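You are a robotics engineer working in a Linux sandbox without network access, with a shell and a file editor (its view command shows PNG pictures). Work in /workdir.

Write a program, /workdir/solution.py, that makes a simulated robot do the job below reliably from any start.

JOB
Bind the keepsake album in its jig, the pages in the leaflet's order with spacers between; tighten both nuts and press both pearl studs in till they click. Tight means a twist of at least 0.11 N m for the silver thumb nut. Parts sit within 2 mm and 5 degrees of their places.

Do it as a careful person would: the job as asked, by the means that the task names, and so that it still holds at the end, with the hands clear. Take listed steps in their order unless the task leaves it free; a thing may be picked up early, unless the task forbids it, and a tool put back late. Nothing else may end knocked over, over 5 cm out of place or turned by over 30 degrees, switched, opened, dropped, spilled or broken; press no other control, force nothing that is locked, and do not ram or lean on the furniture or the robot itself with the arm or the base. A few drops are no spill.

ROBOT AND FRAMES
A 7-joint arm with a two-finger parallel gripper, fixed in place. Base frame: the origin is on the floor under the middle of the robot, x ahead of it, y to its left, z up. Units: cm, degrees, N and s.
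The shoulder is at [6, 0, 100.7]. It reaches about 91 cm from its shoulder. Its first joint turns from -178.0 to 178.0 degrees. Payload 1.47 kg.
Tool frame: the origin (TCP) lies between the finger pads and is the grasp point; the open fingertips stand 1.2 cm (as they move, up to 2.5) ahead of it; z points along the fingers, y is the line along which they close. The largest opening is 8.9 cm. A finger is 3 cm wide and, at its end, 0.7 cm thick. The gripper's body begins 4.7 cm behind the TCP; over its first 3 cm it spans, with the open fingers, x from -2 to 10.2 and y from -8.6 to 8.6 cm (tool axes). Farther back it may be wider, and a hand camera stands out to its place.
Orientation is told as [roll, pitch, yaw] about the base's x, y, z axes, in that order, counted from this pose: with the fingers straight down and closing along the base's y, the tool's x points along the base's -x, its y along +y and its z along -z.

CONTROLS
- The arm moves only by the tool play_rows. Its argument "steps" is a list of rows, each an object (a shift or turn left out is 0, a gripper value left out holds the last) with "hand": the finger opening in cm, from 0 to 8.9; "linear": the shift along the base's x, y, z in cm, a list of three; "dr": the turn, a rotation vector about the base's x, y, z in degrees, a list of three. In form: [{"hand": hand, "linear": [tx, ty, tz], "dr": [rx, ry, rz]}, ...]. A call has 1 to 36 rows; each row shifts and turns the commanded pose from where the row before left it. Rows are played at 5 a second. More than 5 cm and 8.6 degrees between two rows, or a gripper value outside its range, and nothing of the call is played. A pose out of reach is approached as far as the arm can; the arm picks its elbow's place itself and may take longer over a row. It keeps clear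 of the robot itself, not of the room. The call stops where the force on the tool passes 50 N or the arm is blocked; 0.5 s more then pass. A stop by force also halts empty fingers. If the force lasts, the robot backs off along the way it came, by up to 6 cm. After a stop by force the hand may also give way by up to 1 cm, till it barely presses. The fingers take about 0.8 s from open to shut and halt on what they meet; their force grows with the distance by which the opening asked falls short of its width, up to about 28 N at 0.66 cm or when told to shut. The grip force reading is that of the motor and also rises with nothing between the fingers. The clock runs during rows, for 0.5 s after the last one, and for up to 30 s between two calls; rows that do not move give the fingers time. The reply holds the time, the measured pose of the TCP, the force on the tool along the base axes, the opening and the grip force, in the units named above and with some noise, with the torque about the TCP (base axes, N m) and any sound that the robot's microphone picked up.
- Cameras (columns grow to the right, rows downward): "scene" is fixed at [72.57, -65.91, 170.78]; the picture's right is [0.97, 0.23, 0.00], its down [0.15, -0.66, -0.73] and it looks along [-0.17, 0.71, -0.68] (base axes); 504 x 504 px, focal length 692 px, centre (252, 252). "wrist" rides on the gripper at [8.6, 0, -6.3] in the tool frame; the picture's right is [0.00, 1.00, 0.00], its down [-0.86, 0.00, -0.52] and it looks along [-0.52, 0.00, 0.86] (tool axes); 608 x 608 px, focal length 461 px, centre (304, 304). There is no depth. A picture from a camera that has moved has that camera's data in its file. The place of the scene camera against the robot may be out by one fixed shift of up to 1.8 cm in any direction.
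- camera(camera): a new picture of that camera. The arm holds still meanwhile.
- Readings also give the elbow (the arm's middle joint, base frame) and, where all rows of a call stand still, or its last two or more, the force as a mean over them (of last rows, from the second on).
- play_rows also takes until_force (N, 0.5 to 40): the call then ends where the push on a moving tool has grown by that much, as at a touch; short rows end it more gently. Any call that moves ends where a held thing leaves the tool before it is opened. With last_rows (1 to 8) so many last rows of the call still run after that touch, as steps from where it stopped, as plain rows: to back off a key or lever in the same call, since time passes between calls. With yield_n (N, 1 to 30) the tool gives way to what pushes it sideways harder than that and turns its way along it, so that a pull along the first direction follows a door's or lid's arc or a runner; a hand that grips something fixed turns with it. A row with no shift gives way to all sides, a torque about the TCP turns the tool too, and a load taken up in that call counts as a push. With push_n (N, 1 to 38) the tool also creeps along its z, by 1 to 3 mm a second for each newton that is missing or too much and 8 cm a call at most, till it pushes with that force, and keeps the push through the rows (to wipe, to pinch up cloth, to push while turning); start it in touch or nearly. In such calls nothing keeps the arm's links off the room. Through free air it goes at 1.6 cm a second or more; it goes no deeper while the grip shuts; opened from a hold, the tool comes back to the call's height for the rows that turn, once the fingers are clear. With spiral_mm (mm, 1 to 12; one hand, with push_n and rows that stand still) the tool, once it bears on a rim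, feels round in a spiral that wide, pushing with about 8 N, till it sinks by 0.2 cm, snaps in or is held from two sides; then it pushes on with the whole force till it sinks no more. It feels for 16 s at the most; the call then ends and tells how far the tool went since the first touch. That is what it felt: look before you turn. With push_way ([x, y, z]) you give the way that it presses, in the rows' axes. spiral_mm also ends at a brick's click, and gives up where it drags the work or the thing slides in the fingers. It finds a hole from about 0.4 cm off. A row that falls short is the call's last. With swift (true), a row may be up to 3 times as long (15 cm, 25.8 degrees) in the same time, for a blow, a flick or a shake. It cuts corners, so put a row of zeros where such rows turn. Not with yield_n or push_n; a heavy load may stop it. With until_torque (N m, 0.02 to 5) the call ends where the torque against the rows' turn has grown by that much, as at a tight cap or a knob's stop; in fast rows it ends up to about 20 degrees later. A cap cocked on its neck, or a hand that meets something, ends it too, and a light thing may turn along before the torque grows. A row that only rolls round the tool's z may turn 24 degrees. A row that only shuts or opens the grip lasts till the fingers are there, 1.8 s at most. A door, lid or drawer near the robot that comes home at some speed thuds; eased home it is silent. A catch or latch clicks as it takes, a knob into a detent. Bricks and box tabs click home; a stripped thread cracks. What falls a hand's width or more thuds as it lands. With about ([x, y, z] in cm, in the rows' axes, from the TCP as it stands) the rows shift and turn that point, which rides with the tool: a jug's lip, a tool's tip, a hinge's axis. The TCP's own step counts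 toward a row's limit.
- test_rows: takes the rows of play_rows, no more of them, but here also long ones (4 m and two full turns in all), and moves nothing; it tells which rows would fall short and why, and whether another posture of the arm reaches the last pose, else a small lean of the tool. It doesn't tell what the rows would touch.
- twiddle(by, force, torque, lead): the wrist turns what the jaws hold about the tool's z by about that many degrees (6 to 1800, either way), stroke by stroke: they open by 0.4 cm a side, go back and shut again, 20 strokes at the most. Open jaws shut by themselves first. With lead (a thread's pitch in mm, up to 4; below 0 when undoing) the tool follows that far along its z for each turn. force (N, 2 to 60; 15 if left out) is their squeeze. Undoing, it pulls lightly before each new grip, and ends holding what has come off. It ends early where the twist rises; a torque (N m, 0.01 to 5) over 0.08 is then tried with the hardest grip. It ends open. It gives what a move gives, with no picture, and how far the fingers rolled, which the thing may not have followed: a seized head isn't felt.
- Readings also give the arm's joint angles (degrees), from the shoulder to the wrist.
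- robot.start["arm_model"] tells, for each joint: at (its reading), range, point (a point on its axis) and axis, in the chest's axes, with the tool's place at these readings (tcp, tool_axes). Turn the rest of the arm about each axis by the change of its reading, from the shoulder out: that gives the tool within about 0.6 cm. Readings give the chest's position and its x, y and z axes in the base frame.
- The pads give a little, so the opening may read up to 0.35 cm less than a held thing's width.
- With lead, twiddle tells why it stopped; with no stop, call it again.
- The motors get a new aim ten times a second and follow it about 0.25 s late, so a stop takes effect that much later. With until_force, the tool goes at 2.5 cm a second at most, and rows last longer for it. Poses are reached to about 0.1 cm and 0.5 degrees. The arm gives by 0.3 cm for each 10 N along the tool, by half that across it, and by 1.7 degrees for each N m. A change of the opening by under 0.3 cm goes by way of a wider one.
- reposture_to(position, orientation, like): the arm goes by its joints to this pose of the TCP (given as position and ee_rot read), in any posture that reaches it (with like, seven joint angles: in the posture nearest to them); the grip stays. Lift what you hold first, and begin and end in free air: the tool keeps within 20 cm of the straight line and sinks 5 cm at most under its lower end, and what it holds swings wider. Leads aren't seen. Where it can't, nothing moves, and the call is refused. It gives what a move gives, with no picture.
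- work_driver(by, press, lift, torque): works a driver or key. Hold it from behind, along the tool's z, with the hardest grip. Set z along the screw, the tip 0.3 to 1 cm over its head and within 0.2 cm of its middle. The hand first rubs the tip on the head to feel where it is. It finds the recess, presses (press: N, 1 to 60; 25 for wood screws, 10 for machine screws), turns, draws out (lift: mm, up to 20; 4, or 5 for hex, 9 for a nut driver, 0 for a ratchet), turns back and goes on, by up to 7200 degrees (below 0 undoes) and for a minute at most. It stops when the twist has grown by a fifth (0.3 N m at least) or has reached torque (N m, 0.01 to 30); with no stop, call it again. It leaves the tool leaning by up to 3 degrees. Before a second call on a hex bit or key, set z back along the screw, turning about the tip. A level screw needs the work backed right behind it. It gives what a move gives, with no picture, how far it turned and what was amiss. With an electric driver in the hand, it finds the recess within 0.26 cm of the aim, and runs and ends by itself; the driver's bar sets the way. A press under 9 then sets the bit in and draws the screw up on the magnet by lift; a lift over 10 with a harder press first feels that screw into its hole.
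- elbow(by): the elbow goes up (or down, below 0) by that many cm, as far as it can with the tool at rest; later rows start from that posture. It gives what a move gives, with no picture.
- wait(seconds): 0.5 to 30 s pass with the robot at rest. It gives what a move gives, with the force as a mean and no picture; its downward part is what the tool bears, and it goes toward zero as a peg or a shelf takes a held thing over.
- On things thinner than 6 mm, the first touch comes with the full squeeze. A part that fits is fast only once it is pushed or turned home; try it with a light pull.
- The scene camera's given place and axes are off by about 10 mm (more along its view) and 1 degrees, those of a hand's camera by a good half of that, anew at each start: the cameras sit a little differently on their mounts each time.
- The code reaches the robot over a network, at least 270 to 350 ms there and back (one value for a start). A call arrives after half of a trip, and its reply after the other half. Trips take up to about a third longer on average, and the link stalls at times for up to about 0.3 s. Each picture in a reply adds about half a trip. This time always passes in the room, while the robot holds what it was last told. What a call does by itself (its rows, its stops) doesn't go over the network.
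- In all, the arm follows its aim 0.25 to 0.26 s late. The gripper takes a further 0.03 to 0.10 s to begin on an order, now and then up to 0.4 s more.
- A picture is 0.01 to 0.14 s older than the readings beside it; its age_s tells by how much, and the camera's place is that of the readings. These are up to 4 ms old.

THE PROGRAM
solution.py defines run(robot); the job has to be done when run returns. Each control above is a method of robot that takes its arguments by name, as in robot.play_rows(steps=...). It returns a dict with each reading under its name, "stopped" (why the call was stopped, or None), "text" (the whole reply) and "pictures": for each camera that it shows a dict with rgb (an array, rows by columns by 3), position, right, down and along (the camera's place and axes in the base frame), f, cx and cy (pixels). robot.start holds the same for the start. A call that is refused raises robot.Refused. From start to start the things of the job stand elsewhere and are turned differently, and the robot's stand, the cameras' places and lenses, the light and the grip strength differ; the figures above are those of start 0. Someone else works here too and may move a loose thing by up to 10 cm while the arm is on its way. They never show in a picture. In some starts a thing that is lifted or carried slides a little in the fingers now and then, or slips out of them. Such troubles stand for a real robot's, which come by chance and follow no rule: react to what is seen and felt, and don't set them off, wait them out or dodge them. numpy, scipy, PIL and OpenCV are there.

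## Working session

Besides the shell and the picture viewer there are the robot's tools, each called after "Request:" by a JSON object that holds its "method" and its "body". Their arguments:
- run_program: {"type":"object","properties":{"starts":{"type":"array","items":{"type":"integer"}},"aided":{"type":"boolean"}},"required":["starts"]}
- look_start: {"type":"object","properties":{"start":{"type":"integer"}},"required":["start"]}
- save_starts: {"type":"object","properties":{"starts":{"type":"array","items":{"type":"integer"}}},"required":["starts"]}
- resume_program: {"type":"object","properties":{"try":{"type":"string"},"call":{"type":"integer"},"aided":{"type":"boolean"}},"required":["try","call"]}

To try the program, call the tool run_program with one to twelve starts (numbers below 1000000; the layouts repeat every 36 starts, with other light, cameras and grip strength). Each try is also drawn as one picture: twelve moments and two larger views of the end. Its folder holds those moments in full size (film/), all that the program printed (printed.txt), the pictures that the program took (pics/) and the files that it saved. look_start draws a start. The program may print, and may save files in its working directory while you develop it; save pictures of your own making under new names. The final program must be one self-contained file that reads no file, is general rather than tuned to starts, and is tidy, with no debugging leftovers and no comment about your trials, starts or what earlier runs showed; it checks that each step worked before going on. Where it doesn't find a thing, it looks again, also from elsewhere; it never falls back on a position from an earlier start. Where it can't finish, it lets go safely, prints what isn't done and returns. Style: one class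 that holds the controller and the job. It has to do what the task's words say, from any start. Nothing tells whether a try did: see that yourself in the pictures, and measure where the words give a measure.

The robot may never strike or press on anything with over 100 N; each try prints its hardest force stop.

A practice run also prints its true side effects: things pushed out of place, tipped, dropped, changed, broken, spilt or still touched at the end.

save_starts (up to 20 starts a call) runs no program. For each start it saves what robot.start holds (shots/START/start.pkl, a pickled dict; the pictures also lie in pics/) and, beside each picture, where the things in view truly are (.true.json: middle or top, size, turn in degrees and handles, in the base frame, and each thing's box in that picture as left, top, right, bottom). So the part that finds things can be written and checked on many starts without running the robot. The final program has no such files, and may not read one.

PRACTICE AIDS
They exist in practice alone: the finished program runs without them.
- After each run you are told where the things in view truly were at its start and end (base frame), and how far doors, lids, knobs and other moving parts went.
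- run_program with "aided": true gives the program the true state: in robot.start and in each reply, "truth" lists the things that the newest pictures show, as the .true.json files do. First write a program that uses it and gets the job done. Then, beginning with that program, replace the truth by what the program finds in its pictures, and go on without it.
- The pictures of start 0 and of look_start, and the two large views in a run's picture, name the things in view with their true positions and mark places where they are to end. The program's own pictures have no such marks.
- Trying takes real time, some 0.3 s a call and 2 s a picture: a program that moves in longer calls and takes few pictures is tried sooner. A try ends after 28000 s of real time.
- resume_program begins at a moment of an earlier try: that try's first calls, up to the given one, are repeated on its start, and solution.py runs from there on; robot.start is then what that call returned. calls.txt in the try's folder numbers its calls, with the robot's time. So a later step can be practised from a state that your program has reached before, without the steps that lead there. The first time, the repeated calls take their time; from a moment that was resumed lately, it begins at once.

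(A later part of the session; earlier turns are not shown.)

```bash
cd /workdir; ls; wc -l src/*.py; df -h . | tail -1; ls runs 2>/dev/null | tail -20
```

```text
JJ.pkl
__pycache__
base.py
build.sh
cal.py
col.py
dev.py
drop.py
drop2.py
drop3.py
drop4.py
e1.py
ed.py
fallback1.py
fing.py
fr.py
j1.py
last.sh
lastdrop.sh
main.py
main_old.py
mont.py
old_main.py
pics
runs
shots
solution.py
src
st.sh
start0
t1.py
t10.py
t11.py
t12.py
t13.py
t14.py
t15.py
t16.py
t17.py
t18.py
t19.py
t2.py
t20.py
t21.py
t22.py
t23.py
t24.py
t25.py
t26.py
t3.py
t30.py
t31.py
t32.py
t33.py
t34.py
t35.py
t4.py
t40.py
t41.py
t42.py
t43.py
t44.py
t45.py
t46.py
t47.py
t5.py
t6.py
t7.py
t8.py
t9.py
tab.py
tab2.py
truth.py
v
whole.py
   110 src/00_head.py
    92 src/01_const.py
   121 src/10_arm.py
   104 src/15_room.py
    72 src/20_cam.py
   102 src/30_cal.py
   174 src/35_plates.py
   156 src/38_rounds.py
   154 src/40_stock.py
   441 src/45_pick.py
   274 src/60_job.py
    50 src/70_run.py
  1850 total
/dev/vda        252G  8.0G   74G  10% /
041_start215
042_start1001
042_start1003
042_start1004
042_start1005
042_start1006
042_start1007
043_start1003
043_start1004
044_start1003
045_start1003
045_start1004
045_start213
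045_start215
045_start220
045_start221
046_start222
046_start223
046_start224
046_start225
```

```bash
cd /workdir; cat src/00_head.py src/01_const.py src/10_arm.py src/15_room.py
```

```text
"""Binds the keepsake album: spacers and pages onto the posts, the cover, two nuts, two studs.

Lengths are in cm and angles in degrees. Poses are 4 x 4 matrices in the base frame. The frame of
a flat part lies in the middle of its upper face, with x along it and y toward its post holes.
The frame of a nut or a stud lies in the middle of its cylinder, with z up through its top.
"""
import re
from contextlib import suppress
from itertools import chain, islice, product
from types import SimpleNamespace as Record

import cv2
import numpy as np
from scipy.ndimage import gaussian_filter1d
from scipy.optimize import least_squares, linear_sum_assignment
from scipy.spatial.transform import Rotation

X, Y, Z = np.eye(3)
CUBE = np.array(list(product((-1.0, 1.0), repeat=3)))


def pose(axes=np.eye(3), place=(0, 0, 0)):
    matrix = np.eye(4)
    matrix[:3, :3], matrix[:3, 3] = axes, place
    return matrix


def shift(x=0, y=0, z=0):
    return pose(place=(x, y, z))


def turn(vector):
    """The rotation matrix of a rotation vector."""
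    return cv2.Rodrigues(np.radians(np.asarray(vector, float)))[0]


def turn_between(axes, goal):
    return Rotation.from_matrix(goal[:3, :3] @ axes[:3, :3].T).as_rotvec(degrees=True)


def nudge(frame, step):
    """The frame after a turn (step[:3]) and a shift (step[3:]) in its own axes."""
    return frame @ pose(turn(step[:3]), step[3:6])


def carry(frame, points):
    return np.asarray(points, float) @ frame[:3, :3].T + frame[:3, 3]


def local(frame, points):
    return (np.asarray(points, float) - frame[:3, 3]) @ frame[:3, :3]


def moved(frame, vector):
    return pose(frame[:3, :3], frame[:3, 3] + vector)


def length(vector):
    return np.linalg.norm(vector, axis=-1)


def unit(vector):
    return vector / np.maximum(length(vector), 1e-9)[..., None]


def bearing(vector):
    return np.degrees(np.arctan2(vector[..., 1], vector[..., 0]))


def angle(one, other):
    return np.degrees(np.arccos(np.clip(np.sum(unit(one) * unit(other), -1), -1, 1)))


def swing(start, goal):
    """The shortest rotation vector that takes one direction to another."""
    return unit(np.cross(start, goal)) * angle(start, goal)


def crossing(eyes, points):
    """The place nearest to the lines from the eyes through the points."""
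    rays = unit(np.subtract(points, eyes))
    across = np.eye(3) - rays[:, :, None] * rays[:, None]
    return np.linalg.lstsq(across.sum(0), np.einsum("nij,nj->i", across, eyes), rcond=None)[0]


def lattice(*axes):
    return np.array(list(product(*axes)), float)


def box(frame, *spans):
    """A box, as a pose whose axes are its half edges. A single number spans both ways."""
    spans = np.array([span if np.ndim(span) else (-span, span) for span in spans], float)
    return frame @ pose(np.diag(np.ptp(spans, axis=1) / 2), spans.mean(1))


def corners(solid):
    return carry(solid, CUBE)


def gap(ones, others):
    """The least gap between two lists of boxes, by their separating axes; below 0 they overlap."""
    one, other = (np.swapaxes(np.array(boxes)[:, :3], 1, 2) for boxes in (ones, others))
    one, other = np.broadcast_arrays(one[:, None], other[None])
    edges = np.concatenate([one[..., :3, :], other[..., :3, :]], -2)
    crossed = np.cross(one[..., :3, None, :], other[..., None, :3, :]).reshape(*one.shape[:2], 9, 3)
    axes = unit(np.concatenate([edges, crossed + (0, 0, 1e-7)], -2))
    apart = abs(axes @ (one - other)[..., 3, :, None])[..., 0]
    return (apart - abs(axes @ np.swapaxes(edges, -1, -2)).sum(-1)).max(-1).min()


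# The robot.
DOWN = np.diag([-1.0, 1.0, -1.0])
SHOULDER = np.array([6.0, 0.0, 100.7])
UPPER_ARM, FOREARM, WRIST_OFFSET, HAND_LENGTH = 29.77, 35.12, 7.6, 24.7
FOREARM_SKEW, FOLDED_SPAN = 12.75, 17.0
CAMERA_MOUNT = pose(np.array([[0, 1, 0], [-0.856, 0, -0.517], [-0.517, 0, 0.856]]).T,
                    (8.64, 0, -6.35))
WIDE_OPEN, FINGER_HALF_WIDTH, SHALLOW = 8.9, 1.48, 0.25
USUAL_TABLE_HEIGHT = 75.0
HOME = {"position": [40, 22, 106], "orientation": [0, 0, -45], "like": [33, -5, 0, 105, 0, 75, -100]}
STRAIGHT = {"position": [58, 34, 122], "orientation": [70, 0, -57], "like": [33, 0, 0, 110, 0, 0, -90]}

# The kit. Colours are log R/G and log B/G.
PAGE_LENGTH, PAGE_WIDTH, ORNAMENT = 11.0, 5.2, 0.4
POST_X, POST_Y, POST_TOP, BACK_COVER_TOP = 3.6, 1.9, 5.7, 1.0
SPINE_TOP, FORE_EDGE_TOP = 4.79, 5.07
POST_PROUD, NUT_LEAD, NUT_TORQUE, TIGHT_ENOUGH = 0.83, 0.8, 0.17, 0.135
STUD_X, STUD_Y = 3.9, -0.9
BUTTON_X, BUTTON_Y, BUTTON_RADIUS, BUTTON_EYE = 3.5, -0.7, 1.05, 0.26
TABLE_COLOUR, BROWN, WHITE = (0.05, -0.15), (0.32, -0.3), (0.03, -0.05)
PAGE_COLOURS = {"pink": (0.33, 0.06), "yellow": (0.14, -0.86), "green": (-0.34, -0.45),
                "blue": (-0.35, 0.28), "purple": (0.27, 0.41)}
FACE_GRID = lattice(np.linspace(-0.45, 0.45, 15), np.linspace(-0.4, 0.4, 9), (0,))


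def plate(name, colour, size, holes=(), relief=0.0, rails=()):
    """A flat kind of thing; its holes come in mirrored pairs, each as x, y and radius.

    Its outline has points on the upper edges, the way out of the plate at each, and the number of
    the side that each lies on; the holes are side 4.
    """
    half, rows = np.array(size) / 2, []
    holes = [(side * x, y, radius) for x, y, radius in holes for side in (-1, 1)]
    for side, (along, out) in enumerate(((X, Y), (X, -Y), (Y, X), (Y, -X))):
        rows += [(*(share * along * (half - 0.35) + out * half), *out, side)
                 for share in np.linspace(-1, 1, 24 if side < 2 else 12)]
    for (x, y, radius), yaw in product(holes, range(0, 360, 30)):
        rows.append((*((x, y, 0) + radius * turn(Z * yaw)[0]), *-turn(Z * yaw)[0], 4))
    rows = np.array(rows)
    return Record(name=name, flat=True, colour=np.array(colour), size=2 * half, width=size[1],
                  spans=(half[0], half[1], (-size[2], relief)), rails=rails, holes=holes,
                  outline=rows[:, :3], outward=rows[:, 3:6], sides=rows[:, 6].astype(int))


def turned(name, profile, rims, brass=(0, 0)):
    """A round kind of thing, by its profile and its sharp rims, each as radius and height.

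    Its skin has points on the surface with their normals; it is brass between two heights.
    """
    profile, rows = np.array(profile, float), []
    for low, high in zip(profile, profile[1:]):
        count = int(length(high - low) / 0.1) + 1
        rows += [(*(low + (high - low) * (k + 0.5) / count), *unit(high - low)[::-1] * (1, -1)) for k in range(count)]
    rows, radius = np.array(rows), profile[:, 0].max()
    spokes = np.array([turn(Z * yaw)[0] for yaw in range(0, 360, 8)])
    return Record(name=name, flat=False, width=2 * radius, profile=profile, meridian=rows, brass=brass,
                  spans=(radius, radius, (profile[0, 1], profile[-1, 1])),
                  rims=np.concatenate([r * spokes + z * Z for r, z in rims]),
                  skin=np.concatenate([r * spokes[::4] + z * Z for r, z, _, _ in rows[::2]]))


PAGES = [plate(name + " page", colour, (PAGE_LENGTH, PAGE_WIDTH, 0.2), [(POST_X, POST_Y, 0.29)], ORNAMENT)
         for name, colour in PAGE_COLOURS.items()]
COVER = plate("front cover", (0.81, 0.04), (PAGE_LENGTH, PAGE_WIDTH, 0.4),
              [(POST_X, POST_Y, 0.29), (STUD_X, STUD_Y, 0.22)])
SPACER = plate("spacer", WHITE, (PAGE_LENGTH, 1.4, 0.4), [(POST_X, 0, 0.29)])
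NUT = turned("thumb nut", [(0, -0.65), (0.53, -0.65), (0.53, -0.45), (0.87, -0.45), (0.87, 0.45), (0, 0.45)],
             [(0.87, 0.45), (0.87, -0.45), (0.25, 0.45), (0.53, -0.65), (0.25, -0.65)])
POST = turned("post", [(0, -0.7), (0.24, -0.7), (0.24, -0.07), (0.18, 0), (0, 0)], [(0.18, 0)])
STUD = turned("pearl stud", [(0, -0.75), (0.18, -0.75), (0.18, -0.35), (0.75, -0.35), (0.75, 0.35), (0.67, 0.35),
                             (0.6, 0.52), (0.45, 0.65), (0.25, 0.72), (0, 0.75)],
              [(0.72, 0.35), (0.72, -0.35), (0.17, -0.72)], brass=(-1, 0.36))
PAGE_REST = plate("page rest", BROWN, (25.0, 23.6, 0.8), rails=(-11.2, -2.35, 2.35, 11.2))
SPACER_REST = plate("spacer rest", BROWN, (17.8, 23.6, 0.8), rails=(0.8, 5.2))
RAIL, RAIL_TOP = plate("rail", BROWN, (8.0, 2.8, 0.8)), 1.65
LEAFLET = plate("leaflet", WHITE, (42.0, 29.7, 0.0))
LEAFLET_SLOPE, LEAFLET_FOOT = 59.5, 1.0

# Where to look for parts, as x and y from the jig and the camera's distance.
SURVEY = ((-22, -4, 38), (-26, 14, 34), (0, -3, 34), (28, -3, 40), (42, 6, 40))
OVERVIEW_DISTANCE = 36
HOOK_PULL, FORK_OPENING, FORK_SKEW = 3.5, 8.6, 47
BESIDE = (0, 0.36)
PROBES = (((0, 0), (0, 0), (0.12, 0), (-0.12, 0)), ((0, 0), (0, 0.12), (0, -0.12), (0.22, 0), (-0.22, 0)),
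          ((0.12, 0.12), (-0.12, -0.12), (0.12, -0.12), (-0.12, 0.12)))
MAP_HALF, MAP_SCALE = (60, 40), 2


class Unfinished(Exception):
    """A step of the job cannot be done."""




class AlbumBinder:
    """The controller of the arm and its hand camera, and the job that they do."""

    def __init__(self, robot):
        self.robot = robot
        self.reading = self.tool = self.aim = None
        self.asked = WIDE_OPEN
        self.mount = CAMERA_MOUNT
        self.tint = np.zeros(3, np.float32)
        self.jig = self.album = self.overview = None
        self.table = USUAL_TABLE_HEIGHT
        self.fixtures = {}
        self.tabletop = 0
        self.parts, self.missed, self.failed_pinches = [], [], []
        self.held = self.pinched_at = self.rest_home = None
        self.clicks = 0
        self.note(robot.start)

    # ---------------------------------------------------------------- the arm

    def note(self, reply, aim=None):
        """Keeps a reply's readings, and the commanded pose as long as the arm follows it."""
        self.reading = reply
        self.listen(reply)
        axes = Rotation.from_euler("xyz", reply["ee_rot"], degrees=True).as_matrix()
        self.tool = pose(axes @ DOWN, reply["position"])
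        follows = (aim is not None and not reply["stopped"]
                   and length(aim[:3, 3] - self.tool[:3, 3]) < 0.5
                   and length(turn_between(aim, self.tool)) < 1.2)
        self.aim = aim if follows else self.tool
        return reply

    def listen(self, reply):
        """Counts the clicks that the microphone picks up."""
        self.clicks += any(word in str(reply.get("heard")) for word in ("snap", "click"))
        return reply

    def play(self, path, hand=None, step=4.0, rest=1, **options):
        """Goes through the poses in straight lines and returns why it stopped, if it did.

        The fingers narrow to the opening before the way, or widen to it after the way.
        """
        rows, last = [], self.aim
        for goal in path:
            way, rotation = goal[:3, 3] - last[:3, 3], turn_between(last, goal)
            count = int(max(1, np.ceil(length(way) / step), np.ceil(length(rotation) / 8.4)))
            rows += [({"linear": list(way / count), "dr": list(rotation / count)},
                      pose(turn(rotation * k / count) @ last[:3, :3], last[:3, 3] + way * k / count))
                     for k in range(1, count + 1)]
            last = goal
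        if hand is not None:
            change, self.asked = {"hand": float(hand)}, hand
            rows = [(change, self.aim), *rows] if hand < self.reading["opening"] else [*rows, (change, last)]
        rows += [({}, last)] * rest
        for first in range(0, len(rows), 36):
            steps, aims = zip(*rows[first:first + 36])
            if self.note(self.robot.play_rows(steps=list(steps), **options), aims[-1])["stopped"]:
                break
        return self.reading["stopped"]

    def set_hand(self, opening):
        self.play([], hand=opening, rest=2)

    def go_home(self):
        """Takes up a sound posture high over the table, if need be by way of the arm held out straight."""
        for way in ([HOME], [STRAIGHT, HOME], [{**STRAIGHT, "like": self.reading["joint angles"]}, STRAIGHT, HOME]):
            with suppress(self.robot.Refused):
                for posture in way:
                    self.note(self.robot.reposture_to(**posture))
                return

    def twisted(self):
        """Whether the shoulder or the wrist has flipped over, which leaves little room to their stops."""
        joints = self.reading["joint angles"]
        return abs(joints[2]) > 110 or joints[5] < -20

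    def mind_elbow(self):
        """Raises the elbow where it has sagged aside, since that winds the shoulder toward its stop."""
        if abs(self.reading["joint angles"][2]) > 30:
            self.note(self.robot.elbow(by=20))
            self.play([])

    def corrected(self, goal):
        """The pose to command so that the arm's present lag puts the tool at the goal."""
        return pose(turn(turn_between(self.tool, self.aim)) @ goal[:3, :3],
                    goal[:3, 3] + self.aim[:3, 3] - self.tool[:3, 3])

    @staticmethod
    def posture(tool):
        """The arm at this pose: its spare reach, its wrist and forearm, and whether the wrist is at ease.

        The elbow stays up, unless the arm is nearly stretched: then it goes where it reaches farthest.
        """
        along = tool[:3, 2]
        heel = tool[:3, 3] - HAND_LENGTH * along
        forearm = unit(heel - SHOULDER)
        for _ in range(4):
            back = -unit(forearm - (forearm @ along) * along)
            wrist = heel + WRIST_OFFSET * back
            span = length(wrist - SHOULDER)
            cosine = (span ** 2 + FOREARM ** 2 - UPPER_ARM ** 2) / (2 * span * FOREARM)
            dip = np.degrees(np.arccos(min(cosine, 1))) + FOREARM_SKEW
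            line = unit(wrist - SHOULDER)
            forearm = turn(unit(np.cross(Z, line)) * dip) @ line
            spare = UPPER_ARM + FOREARM - span
            if spare < 6:
                break
        twist, bend = angle(np.cross(along, forearm), np.cross(forearm, Z)), angle(forearm, along)
        easy = (twist < 100 and 14 < bend < 150 or spare < 6 and bend < 25) and abs(bearing(-back @ tool[:3, :3])) < 160
        return Record(spare=min(spare, span - FOLDED_SPAN), wrist=wrist, forearm=forearm, easy=easy)

    def reaches(self, tool, spare=0.6):
        arm = self.posture(tool)
        return arm.spare > spare and arm.easy

    @staticmethod
    def tool_axes(yaw, lean=0, roll=0):
        """Fingers down, turned by yaw; a lean swings the fingertips toward the camera's side."""
        return turn(Z * yaw) @ DOWN @ turn(Y * lean) @ turn(X * roll)

    # ---------------------------------------------------------------- keeping clear of things

    @staticmethod
    def fingertip(opening):
        """How far the fingertips stand ahead of the TCP."""
        return np.sqrt(5.5 ** 2 - (opening / 2 - 0.85) ** 2) - 2.98

    def finger_boxes(self, tool, opening, spare=0.0):
        tip, inner = self.fingertip(opening) + spare, opening / 2 - spare
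        return [box(tool, FINGER_HALF_WIDTH + spare, (side * inner, side * (inner + thick + 2 * spare)), span)
                for thick, span in ((0.7, (tip - 1.7, tip)), (1.5, (tip - 4, tip - 1.7)), (3, (-4.7, tip - 4)))
                for side in (-1, 1)]

    def hand_boxes(self, tool, opening):
        """The fingers, knuckles, body, its side box, the camera, the wrist and the forearm."""
        arm = self.posture(tool)
        forearm = pose(turn(swing(Z, arm.forearm)), arm.wrist)
        return self.finger_boxes(tool, opening) + [
            box(tool, 2, max(5.3, opening / 2 + 4.2), (-9, -4.7)), box(tool, 3.8, 5.3, (-15, -7.7)),
            box(tool, (-6, -3.5), 2, (-14, -9)), box(tool, (2, 11.5), 2, (-11, -4.7)),
            box(tool, 4.5, (-5.7, 4.5), (-30, -15)), box(forearm, 4.5, 4.5, (-25, 4.5))]

    def obstacles(self, skip=None):
        solids = [solid for group in self.fixtures.values() for solid in group]
        return solids + [box(part.frame, *part.kind.spans) for part in self.parts
                         if part is not skip and part is not self.held]

    def clearance(self, tool, opening, obstacles):
        """The least gap between the obstacles and the hand with what it holds."""
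        load = [box(tool @ self.held.grip, *self.held.kind.spans)] if self.held else []
        return gap(self.hand_boxes(tool, opening) + load, obstacles)

    @staticmethod
    def sweep(start, goal):
        """Close poses from one to another; the camera swings round by the side away from the robot."""
        def numbers(tool):
            tilt, azimuth = swing(-Z, tool[:3, 2]), bearing(tool[:3, 3] - SHOULDER)
            return np.r_[tool[:3, 3], tilt, azimuth - (azimuth - bearing(turn(-tilt) @ -tool[:3, 0])) % 360]

        first, last = numbers(start), numbers(goal)
        change = last - first
        count = int(max(length(change[:3]) / 3, (length(change[3:6]) + abs(change[6])) / 8)) + 1
        return [pose(turn(step[3:6]) @ turn(Z * step[6]) @ DOWN, step[:3])
                for step in np.linspace(first, last, count + 1)[1:]]

    def route(self, goal, opening=None):
        """A clear way to the pose: straight, or raised and drawn in toward the robot, or stepping aside first.

        Only by an end that is itself close to something may the way come as close.
        """
        def room(tool):
            return self.clearance(tool, opening, obstacles) if self.posture(tool).spare > 0.1 else -np.inf

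        def aside(tool):
            ways = lattice((-4, 0, 4), (-4, 0), (0, 3)) @ self.jig[:3, :3].T
            return moved(tool, max(ways, key=lambda way: room(moved(tool, way)) + room(moved(tool, way / 2))))

        def withdrawn(tool, height, inward):
            toward = unit((SHOULDER - tool[:3, 3]) * (1, 1, 0))
            return moved(tool, inward * toward + max(0, self.table + height - tool[2, 3]) * Z)

        obstacles = self.obstacles()
        opening = min(WIDE_OPEN if opening is None else opening, self.reading["opening"])
        at_start, at_goal = (self.clearance(end, opening, obstacles) - 0.1 for end in (self.aim, goal))
        for step_aside, wanted in ((False, 1.5), (True, 1.5), (True, 0.7)):
            leaving, arriving = ([self.aim, aside(self.aim)], [aside(goal), goal]) if step_aside else ([self.aim], [goal])
            paths = []
            for height, first, last in product((0, 8, 12, 17, 25), (0, 3, 9, 18), (0, 3, 9, 18)):
                stops = [*leaving, withdrawn(leaving[-1], height, first), withdrawn(arriving[0], height, last), *arriving]
                paths.append([tool for leg in zip(stops, stops[1:]) for tool in self.sweep(*leg)])
            for path in sorted(paths, key=len):
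                steps = np.arange(len(path))
                margins = np.minimum(wanted, np.minimum(at_start + 0.1 * steps, at_goal + 0.1 * steps[::-1]))
                if all(room(path[k]) > margins[k] for k in np.argsort(abs(steps - steps.mean()))):
                    return path
        return None

    def follow(self, path, opening=None):
        """Goes along the poses, and tells whether it got to the last one."""
        if path is None or self.play(path, hand=opening, rest=2):
            return False
        self.mind_elbow()
        return length(path[-1][:3, 3] - self.tool[:3, 3]) < 1 and length(turn_between(path[-1], self.tool)) < 3

    def travel(self, goal, opening=None):
        """Goes to the pose by a clear way, by way of home if the arm is twisted or is held up."""
        load, path = self.held, self.route(goal, opening)
        if path is None:
            return False
        if not (self.twisted() and len(path) > 2) and self.follow(path, opening):
            return True
        if load and not self.holding():
            return False
        self.withdraw()
        return (not load or self.holding()) and self.follow(self.route(goal, opening), opening)

    def withdraw(self):
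        """Rises, draws in toward the robot and goes home."""
        inward = (SHOULDER - self.tool[:3, 3]) * (1, 1, 0)
        raised = moved(self.tool, unit(inward) * np.clip(length(inward) - 45, 0, 30)
                       + max(0, self.table + 22 - self.tool[2, 3]) * Z)
        self.follow(self.route(raised) or [moved(self.tool, 4 * Z), raised])
        self.go_home()
```

```bash
cd /workdir; cat src/20_cam.py src/30_cal.py src/35_plates.py
```

```text
    # ---------------------------------------------------------------- pictures

    def view_of(self, picture, camera=None):
        """A picture with its camera's pose and its colours as log R/G, log B/G and log G."""
        if camera is None:
            axes = np.array([picture[key] for key in ("right", "down", "along")]).T
            camera = pose(axes, picture["position"])
        rgb = np.asarray(picture["rgb"], np.float32)
        red, green, blue = cv2.split(np.log(cv2.GaussianBlur(rgb, (0, 0), 0.7) + 4))
        return Record(rgb=rgb, colour=np.dstack([red - green, blue - green, green]) - self.tint,
                      camera=camera, focal=picture["f"], tool=self.tool,
                      centre=np.array([picture["cx"], picture["cy"]]) - 0.5,
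                      clear=np.ones(rgb.shape[:2], np.float32))

    def snap(self):
        return self.hand_view(self.listen(self.robot.camera(camera="wrist"))["pictures"]["wrist"])

    def hand_view(self, picture):
        view = self.view_of(picture, self.tool @ self.mount)
        for solid in self.finger_boxes(self.tool, self.reading["opening"], 0.08):
            self.blank(view, view.clear, solid)
        return view

    def blank(self, view, image, solid):
        """Clears the part of an image that a box covers."""
        pixels = np.clip(self.project(view, corners(solid)), -1e5, 1e5)
        cv2.fillConvexPoly(image, cv2.convexHull(pixels.round().astype(np.int32)), 0)

    @staticmethod
    def project(view, points):
        seen = local(view.camera, points)
        return view.focal * seen[..., :2] / np.maximum(seen[..., 2:], 0.1) + view.centre

    @staticmethod
    def flatten(view, image, frame, half, scale):
        """The image as it lies on the frame's xy plane; columns run along x and rows along y."""
        lens = np.array([[view.focal, 0, view.centre[0]], [0, view.focal, view.centre[1]], [0, 0, 1]])
        grid = np.array([[1 / scale, 0, -half[0]], [0, 1 / scale, -half[1]], [0, 0, 1]])
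        warp = lens @ (np.linalg.inv(view.camera) @ frame)[:3, [0, 1, 3]] @ grid
        size = (round(2 * half[0] * scale) + 1, round(2 * half[1] * scale) + 1)
        return cv2.warpPerspective(image, warp, size, flags=cv2.INTER_LINEAR | cv2.WARP_INVERSE_MAP)

    def looking(self, target, distance, axes, pixel=(0, -40)):
        """The tool pose with these axes that shows the target that far from the picture's middle."""
        ray = axes @ self.mount[:3, :3] @ unit(np.array([*pixel, 460.0]))
        return pose(axes, target - distance * ray - axes @ self.mount[:3, 3])

    def match(self, view, image, frame, half, shape, reach, yaws, scale=3):
        """Correlates a shape with an image on a plane; returns the peaks as (score, pose).

        shape(x, y) gives the expected value and the weight of each point within reach of it.
        """
        flat = self.flatten(view, image, frame, half, scale)
        size = int(reach * scale)
        y, x = np.mgrid[-size:size + 1, -size:size + 1] / scale
        best, best_yaw = np.zeros_like(flat), np.zeros_like(flat)
        for yaw in yaws:
            cos, sin = np.cos(np.radians(yaw)), np.sin(np.radians(yaw))
            value, weight = (a.astype(np.float32) for a in shape(cos * x + sin * y, cos * y - sin * x))
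            value, weight = cv2.GaussianBlur(value, (0, 0), 0.7), weight / weight.sum()
            value -= (value * weight).sum()
            mean, square, joint = (cv2.filter2D(a, -1, b, borderType=cv2.BORDER_CONSTANT) for a, b in
                                   ((flat, weight), (flat * flat, weight), (flat, value * weight)))
            score = joint / np.sqrt((square - mean ** 2 + 0.02) * (value ** 2 * weight).sum())
            best_yaw[score > best] = yaw
            best = np.maximum(best, score)
        peaks = np.argwhere((best == cv2.dilate(best, np.ones((2 * scale + 1,) * 2))) & (best > 0.3))
        found = [(best[row, column], nudge(frame, (0, 0, best_yaw[row, column],
                                                   column / scale - half[0], row / scale - half[1], 0)))
                 for row, column in peaks]
        return sorted(found, key=lambda peak: -peak[0])

    # ---------------------------------------------------------------- the jig and the camera

    def spot_jig(self, view, around=(40, 0), half=(55, 85), heights=(0.5,)):
        """The rough pose of the red back cover with its three buttons, or None."""
        def back_cover(x, y):
            button = np.hypot(np.minimum(abs(x), abs(abs(x) - BUTTON_X)), y - BUTTON_Y) < BUTTON_RADIUS
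            card = (abs(x) < PAGE_LENGTH / 2) & (abs(y) < PAGE_WIDTH / 2)
            return card & ~button, (abs(x) < 6.3) & (abs(y) < 3.4)

        redness = view.colour[..., 0] + 1.2 * np.minimum(view.colour[..., 1] + 0.1, 0)
        image, planes = np.clip((redness - 0.3) / 0.4, 0, 1), [shift(*around[:2], self.table + z) for z in heights]
        found = [peak for plane in planes for peak in self.match(view, image, plane, half, back_cover, 7.5, range(0, 360, 8))]
        score, frame = max(found, key=lambda peak: peak[0], default=(0, None))
        return frame if score > 0.63 else None

    def button_eyes(self, view, buttons):
        """The buttons' thread holes near this pose: their places in that frame and their pixels."""
        scale, half = 25, (6, 3)
        flat = cv2.GaussianBlur(self.flatten(view, view.rgb[..., :2].mean(2), buttons, half, scale), (0, 0), 1)
        disc = cv2.getStructuringElement(cv2.MORPH_ELLIPSE, (9, 9))
        dark = cv2.morphologyEx(flat, cv2.MORPH_BLACKHAT, disc)
        corners = lattice((-1, 1), (-1, 1)) * BUTTON_EYE
        fours = np.min([np.roll(dark, (corner * scale).round().astype(int), (0, 1))
                        for corner in corners], 0)
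        grid = np.dstack(np.mgrid[:dark.shape[0], :dark.shape[1]][::-1]) / scale - half
        places, pixels = [], []
        for middle in lattice((-BUTTON_X, 0, BUTTON_X), (BUTTON_Y,)):
            near = fours * (length(grid - middle) < 1.7)
            for corner in corners if near.max() > 10 else ():
                eye = grid.reshape(-1, 2)[near.argmax()] + corner
                for _ in range(3):
                    patch = length(grid - eye) < 0.2
                    eye = np.average(grid[patch], 0, np.maximum(dark[patch] - 0.3 * dark[patch].max(), 1e-6))
                places.append((*(middle + corner), 0))
                pixels.append(self.project(view, carry(buttons, (*eye, 0))))
        return np.reshape(places, (-1, 3)), np.reshape(pixels, (-1, 2))

    def adjust(self, views, eyes, buttons, loss):
        """Fits the camera's mount and the buttons' pose to the eyes seen; returns the pose and the misses."""
        mount = self.mount

        def misses(step):
            self.mount = nudge(mount, step[:6])
            for view in views:
                view.camera = view.tool @ self.mount
            frame = nudge(buttons, (0, 0, *step[6:]))
            return np.concatenate([(self.project(view, carry(frame, places)) - pixels).ravel()
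                                   for view, (places, pixels) in zip(views, eyes)] + [0.3 * step[:6]])

        step = least_squares(misses, np.zeros(10), loss=loss).x
        return nudge(buttons, (0, 0, *step[6:])), abs(misses(step)[:-6])

    def calibrate(self, buttons):
        """Looks at the buttons from many sides to find the camera's true mount and the jig."""
        yaw, views = bearing(buttons[:3, 0]), []
        for side, lean, roll, pixel in ((0, 0, 0, (0, -50)), (0, 28, 0, (-100, 60)),
                                        (0, -15, -10, (-100, -160)), (-55, 15, 0, (130, -120)),
                                        (-90, 25, 0, (0, -120)), (-125, 10, 0, (-130, -120)),
                                        (-180, 0, 0, (0, -50)), (-180, 25, -10, (0, 50))):
            tool = self.looking(buttons[:3, 3], 20.5, self.tool_axes(yaw + side, lean, roll), pixel)
            if self.reaches(tool) and self.follow([tool]):
                views.append(self.snap())
        sightings = [self.spot_jig(view, buttons[:3, 3], (14, 14), (-2, 0.5, 3)) for view in views]
        for loss in ("soft_l1", "cauchy", "cauchy"):
            eyes = [self.button_eyes(view, buttons if seen is None else seen) for view, seen in zip(views, sightings)]
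            buttons, misses = self.adjust(views, eyes, buttons, loss)
            sightings = [buttons] * len(views)
        if (misses < 1).sum() < 90:
            self.mount = CAMERA_MOUNT
            return False
        self.jig = self.album = buttons @ shift(z=-BACK_COVER_TOP - ORNAMENT)
        self.table = self.jig[2, 3]
        ring = carry(self.jig, lattice(np.linspace(-7, 7, 30), (-8, -7, -6, 6, 7), (0,)))
        seen = np.concatenate([self.sample(view, view.colour, ring)[self.shown(view, ring)] for view in views])
        seen = seen[length(seen[:, :2] - TABLE_COLOUR) < 0.25]
        self.tint[:2] = np.median(seen[seen[:, 2] <= np.median(seen[:, 2]), :2], 0) - TABLE_COLOUR
        self.fixtures = {"table": [box(self.jig, 100, 100, (-5, 0))],
                         "jig": [box(self.jig, 7.6, 4.1, (0, 0.6)), box(self.jig, 6.3, 3.4, (0, BACK_COVER_TOP)),
                                 box(self.jig, 6.3, (-3.4, 0.9), (0, 1.5))]}
        self.note_album(self.jig)
        return True

    def note_album(self, frame):
        """Keeps the album's place; it has some play in the jig."""
        self.album = pose(turn(Z * bearing(frame[:3, 0])), (*frame[:2, 3], self.table))
        self.fixtures["posts"] = [box(self.album @ shift(x, POST_Y), 0.22, 0.22, (0, POST_TOP))
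                                  for x in (-POST_X, POST_X)]

    def find_jig(self):
        """Finds the jig with the scene camera or from above, then exactly with the hand camera."""
        seen = self.spot_jig(self.view_of(self.robot.start["pictures"]["scene"]))
        self.go_home()
        sweep = [SHOULDER * (1, 1, 0) + 58 * turn(Z * side) @ X + self.table * Z for side in (30, 0, 60, -30)]
        for spot in ([] if seen is None else [seen[:3, 3]]) + sweep:
            tool = self.looking(spot, 35, self.tool_axes(bearing(spot - SHOULDER) - 80, 25))
            if self.follow([tool], WIDE_OPEN):
                seen = self.spot_jig(self.snap())
                if seen is not None and self.calibrate(seen):
                    return
                self.go_home()
        raise Unfinished("the jig was not found")

    # ---------------------------------------------------------------- finding flat things

    @staticmethod
    def likeness(colours, colour, spread=0.2):
        return np.exp(-np.sum(((colours[..., :len(colour)] - colour) / spread) ** 2, -1)).astype(np.float32)

    def sample(self, view, image, points):
        pixels = self.project(view, points).astype(np.float32)
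        values = cv2.remap(image, pixels.reshape(-1, pixels.shape[-2], 2), None, cv2.INTER_LINEAR)
        return values.reshape(pixels.shape[:-1] + image.shape[2:])

    def shown(self, view, points):
        """Which of the points lie in the picture, clear of the fingers."""
        return self.sample(view, view.clear, points) > 0.99

    def face_colour(self, view, kind, frame):
        """The colour that the plate's face has in this picture."""
        points = carry(frame, FACE_GRID * kind.size)
        colours = self.sample(view, view.colour, points)
        weights = self.likeness(colours, kind.colour) * self.shown(view, points)
        return np.median(colours[weights >= 0.5 * weights.max()], 0)

    def edge_colours(self, view, kind, frame):
        """The colour of the plate's face by each point of its outline; glare may pale it in places."""
        colour, points = self.face_colour(view, kind, frame)[:2], FACE_GRID * kind.size
        tone, seen = colour - WHITE, self.sample(view, view.colour, carry(frame, points))[:, :2] - WHITE
        depth = np.clip(seen @ tone / (tone @ tone + 1e-6), 0.4, 1) if kind.width == PAGE_WIDTH else 1.0
        weights = self.likeness(seen - np.outer(depth, tone), (0, 0), 0.1) * self.shown(view, carry(frame, points))
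        weights = weights * np.exp(-(length(kind.outline[:, None] - points) / 1.3) ** 2)
        return WHITE + np.outer(((weights * depth).sum(1) + 0.01) / (weights.sum(1) + 0.01), tone)

    def plate_edges(self, view, kind, frame, reach):
        """Searches across the outline for the plate's edges, each seen as a plane through the camera.

        Where a side face shows, the edge may be anywhere on it: that is its slack, in pixels.
        """
        eye, white = view.camera[:3, 3], tuple(kind.colour) == WHITE
        rays = local(frame, eye) - kind.outline
        facing = np.maximum(np.sum(unit(rays) * kind.outward, 1), 0) * ((kind.sides < 4) | (not white))
        points = kind.outline - np.outer(facing > 0, Z * kind.size[2] * (0.5 if white else 1))
        slack = facing * kind.size[2] * view.focal / length(rays) * (0.5 if white else 0.15)
        stride = length(frame[:3, 3] - eye) / view.focal / 2
        span, count = max(4, round(0.25 / stride)), round(reach / stride)
        offsets = np.arange(-count - span, count + span + 1) * stride
        lines = carry(frame, points[:, None] + kind.outward[:, None] * offsets[:, None])
        colours = self.sample(view, view.colour, lines)
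        amiss = colours[..., :2] - self.edge_colours(view, kind, frame)[:, None]
        like = self.likeness(amiss, (0, 0), 0.11 if white else 0.22)
        weights = (like + 1e-6) * np.exp(3 * colours[..., 2]) * (offsets < 0)
        light = np.average(colours[..., 2], 1, weights)[:, None]
        like *= np.exp(-((colours[..., 2] - light) / (0.25 if white else 1.2)) ** 2)
        total, offsets = np.cumsum(like, 1), offsets[span:-span]
        drop = (2 * total[:, span:-span] - total[:, :-2 * span] - total[:, 2 * span:]) / span
        slope = length(gaussian_filter1d(self.sample(view, view.rgb, lines), 1.5, 1, order=1))[:, span:-span]
        best = (np.maximum(drop, 0) ** 2 * slope * np.exp(-0.7 * (offsets / reach) ** 2)).argmax(1)
        near = slope ** 4 * (abs(np.arange(len(offsets)) - best[:, None]) <= 3) + 1e-9
        seen = carry(frame, points + kind.outward * (near @ offsets / near.sum(1))[:, None])
        planes = unit(np.cross(seen - eye, np.cross(Z, kind.outward) @ frame[:3, :3].T))
        found = drop[np.arange(len(points)), best] > 0.25
        usable = self.shown(view, lines[:, span:-span:2]).all(1) & ((facing == 0) | (kind.sides < 4))
        return [column[usable] for column in (points, planes, 0 * points + eye, kind.sides, slack, found)]

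    def fit(self, views, kind, frame, reaches=(1.0, 0.6, 0.3, 0.15), stiffness=(0.1, 0.1, 0, 0, 0, 0)):
        """Fits a plate's pose to its edges, held to the guess by a stiffness for each turn and shift.

        Returns the pose and its support: the share of the outline that fits, or 0 if sides are amiss.
        """
        start, spread, pull = frame, 0.0, np.r_[np.maximum(stiffness, 0.01), 1.0 if kind.flat else 30.0]
        edges = self.plate_edges if kind.flat else self.round_edges
        for reach in reaches:
            points, planes, eyes, sides, slack, found = map(np.concatenate, zip(
                *(edges(view, kind, frame, reach) for view in views)))
            for _ in range(5):
                rays = carry(frame, points) - eyes
                normals = planes * (views[0].focal / length(rays))[:, None]
                misses = np.sum(rays * normals, 1) + spread
                normals = normals @ frame[:3, :3]
                slopes = np.c_[np.radians(np.cross(points, normals)), normals, np.ones(len(points))]
                weights = found / (1 + (misses ** 2 + 9 * slack ** 2) / (0.4 + 3 * reach) ** 2)
                drift = np.r_[turn_between(start, frame) @ start[:3, :3], local(start, frame[:3, 3]), spread]
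                step = -np.linalg.solve((slopes.T * weights) @ slopes + np.diag(pull ** 2),
                                        (slopes.T * weights) @ misses + pull ** 2 * drift)
                frame, spread = nudge(frame, step), spread + step[6]
        fitting = found & (abs(misses) < 1.3 + slack)
        shares = [fitting[sides == side].mean() for side in range(5) if (sides == side).sum() > 3]
        lenient = bool(not kind.flat or kind.rails or fitting[sides == 4].sum() > max(9, 0.75 * (sides == 4).sum()))
        whole = len(shares) >= (4 if kind.flat else 2) and sorted(shares)[lenient] > 0.25 and abs(spread) < 1.5
        self.dbg = (np.round(shares, 2), round(spread, 2))
        return frame, fitting.mean() if whole else 0.0

    def confirm_plate(self, views, kind, guess):
        """The pose of a plate that lies near a guess, turned so that its holes fit, or None."""
        amiss = length(self.face_colour(views[-1], kind, guess)[:2] - kind.colour)
        if amiss > (0.12 if kind is SPACER else 0.22):
            return None
        wide, best, merit = kind.width == PAGE_WIDTH, None, -np.inf
        for tilt in ((0, 0), (20, 0), (-20, 0), (0, 12), (0, -12), (45, 0), (-45, 0)) if wide else ((0, 0),):
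            rough = self.fit(views, kind, nudge(guess, (*tilt, 0, 0, 0, 0)), (1.0, 0.6, 0.3))[0]
            for yaw in (0, 180) if wide else (0,):
                frame, share = self.fit(views, kind, nudge(rough, (0, 0, yaw, 0, 0, 0)), (0.3, 0.15))
                contrast = 0 if kind.rails else self.hole_contrast(views[-1], kind, frame)
                if (share > 0.55 and contrast < 0.6 and share - contrast / 2 > merit
                        and -0.6 < frame[2, 3] - self.table < 8):
                    best, merit = frame, share - contrast / 2
            if merit > 0.8:
                break
        lying = self.table + kind.size[2] + 0.06
        if best is not None and best[2, 3] < lying + 0.1 and (kind is SPACER or angle(best[:3, 2], Z) < 2):
            return pose(turn(Z * bearing(best[:3, 0])), (*best[:2, 3], lying))
        return best

    def spot_plates(self, view, kind, around, radius):
        """The poses of the plates of a kind that a picture shows around a point, at about its height."""
        def card(x, y):
            outside = np.maximum(abs(x) - kind.size[0] / 2, abs(y) - kind.size[1] / 2)
            return outside < 0, abs(outside) < 0.9

        image = self.likeness(view.colour, kind.colour, 0.22) * view.clear
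        if kind.rails:
            image = 1 - self.likeness(view.colour, TABLE_COLOUR, 0.3)
        elif kind is SPACER:
            whiteness = view.colour[..., 2] + 3 * np.minimum(view.colour[..., 1], 0)
            ridges = cv2.morphologyEx(whiteness, cv2.MORPH_TOPHAT, np.ones((41, 41)))
            image = np.clip(ridges / 0.3, 0, 1) * self.likeness(view.colour, WHITE) * view.clear
        back_cover_shows = not any(map(self.placed, PAGES))
        for name in ("leaflet", "jig") if kind is COVER and back_cover_shows else ("leaflet",):
            self.blank(view, image, self.fixtures[name][0])
        plane = pose(self.jig[:3, :3], around)
        yaws = range(-30, 31, 4) if kind.rails else range(-91, 90, 7)
        peaks = self.match(view, image, plane, (radius, radius), card, length(kind.size) / 2 + 1, yaws)
        found = []
        for _, frame in peaks[:14 if kind is SPACER else 3]:
            if all(length(frame[:3, 3] - other[:3, 3]) > kind.width * 0.7 for other in found):
                frame = self.confirm_plate([view], kind, frame)
                if frame is not None and all(length(frame[:3, 3] - other[:3, 3]) > 1 for other in found):
                    found.append(frame)
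        return found

    def hole_contrast(self, view, kind, frame):
        """How much like the plate's face its post holes look, from 0 to 1."""
        points = carry(frame, [(x + dx, y + dy, 0) for x, y, _ in kind.holes[:2]
                               for dx, dy in lattice((-0.12, 0, 0.12), (-0.12, 0, 0.12))])
        like = self.likeness(self.sample(view, view.colour, points), self.face_colour(view, kind, frame), 0.3)
        shown = self.shown(view, points)
        return like[shown].mean() if shown.any() else 0.55

    # ---------------------------------------------------------------- the leaflet

    def spot_leaflet(self, view):
        """The pose of the white sheet that leans behind the jig, or None."""
        sheet = pose(turn(X * LEAFLET_SLOPE), Z * LEAFLET_FOOT) @ shift(y=LEAFLET.width / 2)
        frames = [self.jig @ pose(turn(Z * yaw), (x, y, 0)) @ sheet
                  for x, y, yaw in lattice(range(-8, 13), range(4, 20), range(-15, 16, 3))]
        blue = view.colour[..., 1] + view.colour[..., 2]
        inside, outside = (np.array([carry(frame, LEAFLET.outline + side * LEAFLET.outward) for frame in frames])
                           for side in (-0.6, 0.6))
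        steps = np.clip(self.sample(view, blue, inside) - self.sample(view, blue, outside), -0.15, 0.15)
        best = frames[(steps * self.shown(view, inside) * self.shown(view, outside)).sum(1).argmax()]
        frame, share = self.fit([view], LEAFLET, best, (1.0, 0.6, 0.4))
        return frame if share > 0.5 else None

    def page_order(self, view, sheet):
        """The pages in the order of the leaflet's panels 2 to 6, by the colour of each new page."""
        colours = np.array([kind.colour for kind in PAGES]) - WHITE
        votes = []
        for panel in range(1, 6):
            middle = np.array([-15.0 + 10.0 * (panel % 4), 7.9 - 8.3 * (panel // 4), 0])
            patch = middle + lattice(np.linspace(-2.6, 2.6, 40), np.linspace(-1.3, 1.3, 20), (0,))
            seen = self.sample(view, view.colour, carry(sheet, patch))[:, :2] - self.face_colour(view, LEAFLET, sheet)[:2]
            seen = seen[length(seen) > 0.2]
            votes.append((angle(seen[:, None], colours) < 22).sum(0))
        panels, pages = linear_sum_assignment(votes, maximize=True)
        return [PAGES[page] for page in pages] if np.array(votes)[panels, pages].min() > 40 else None
```

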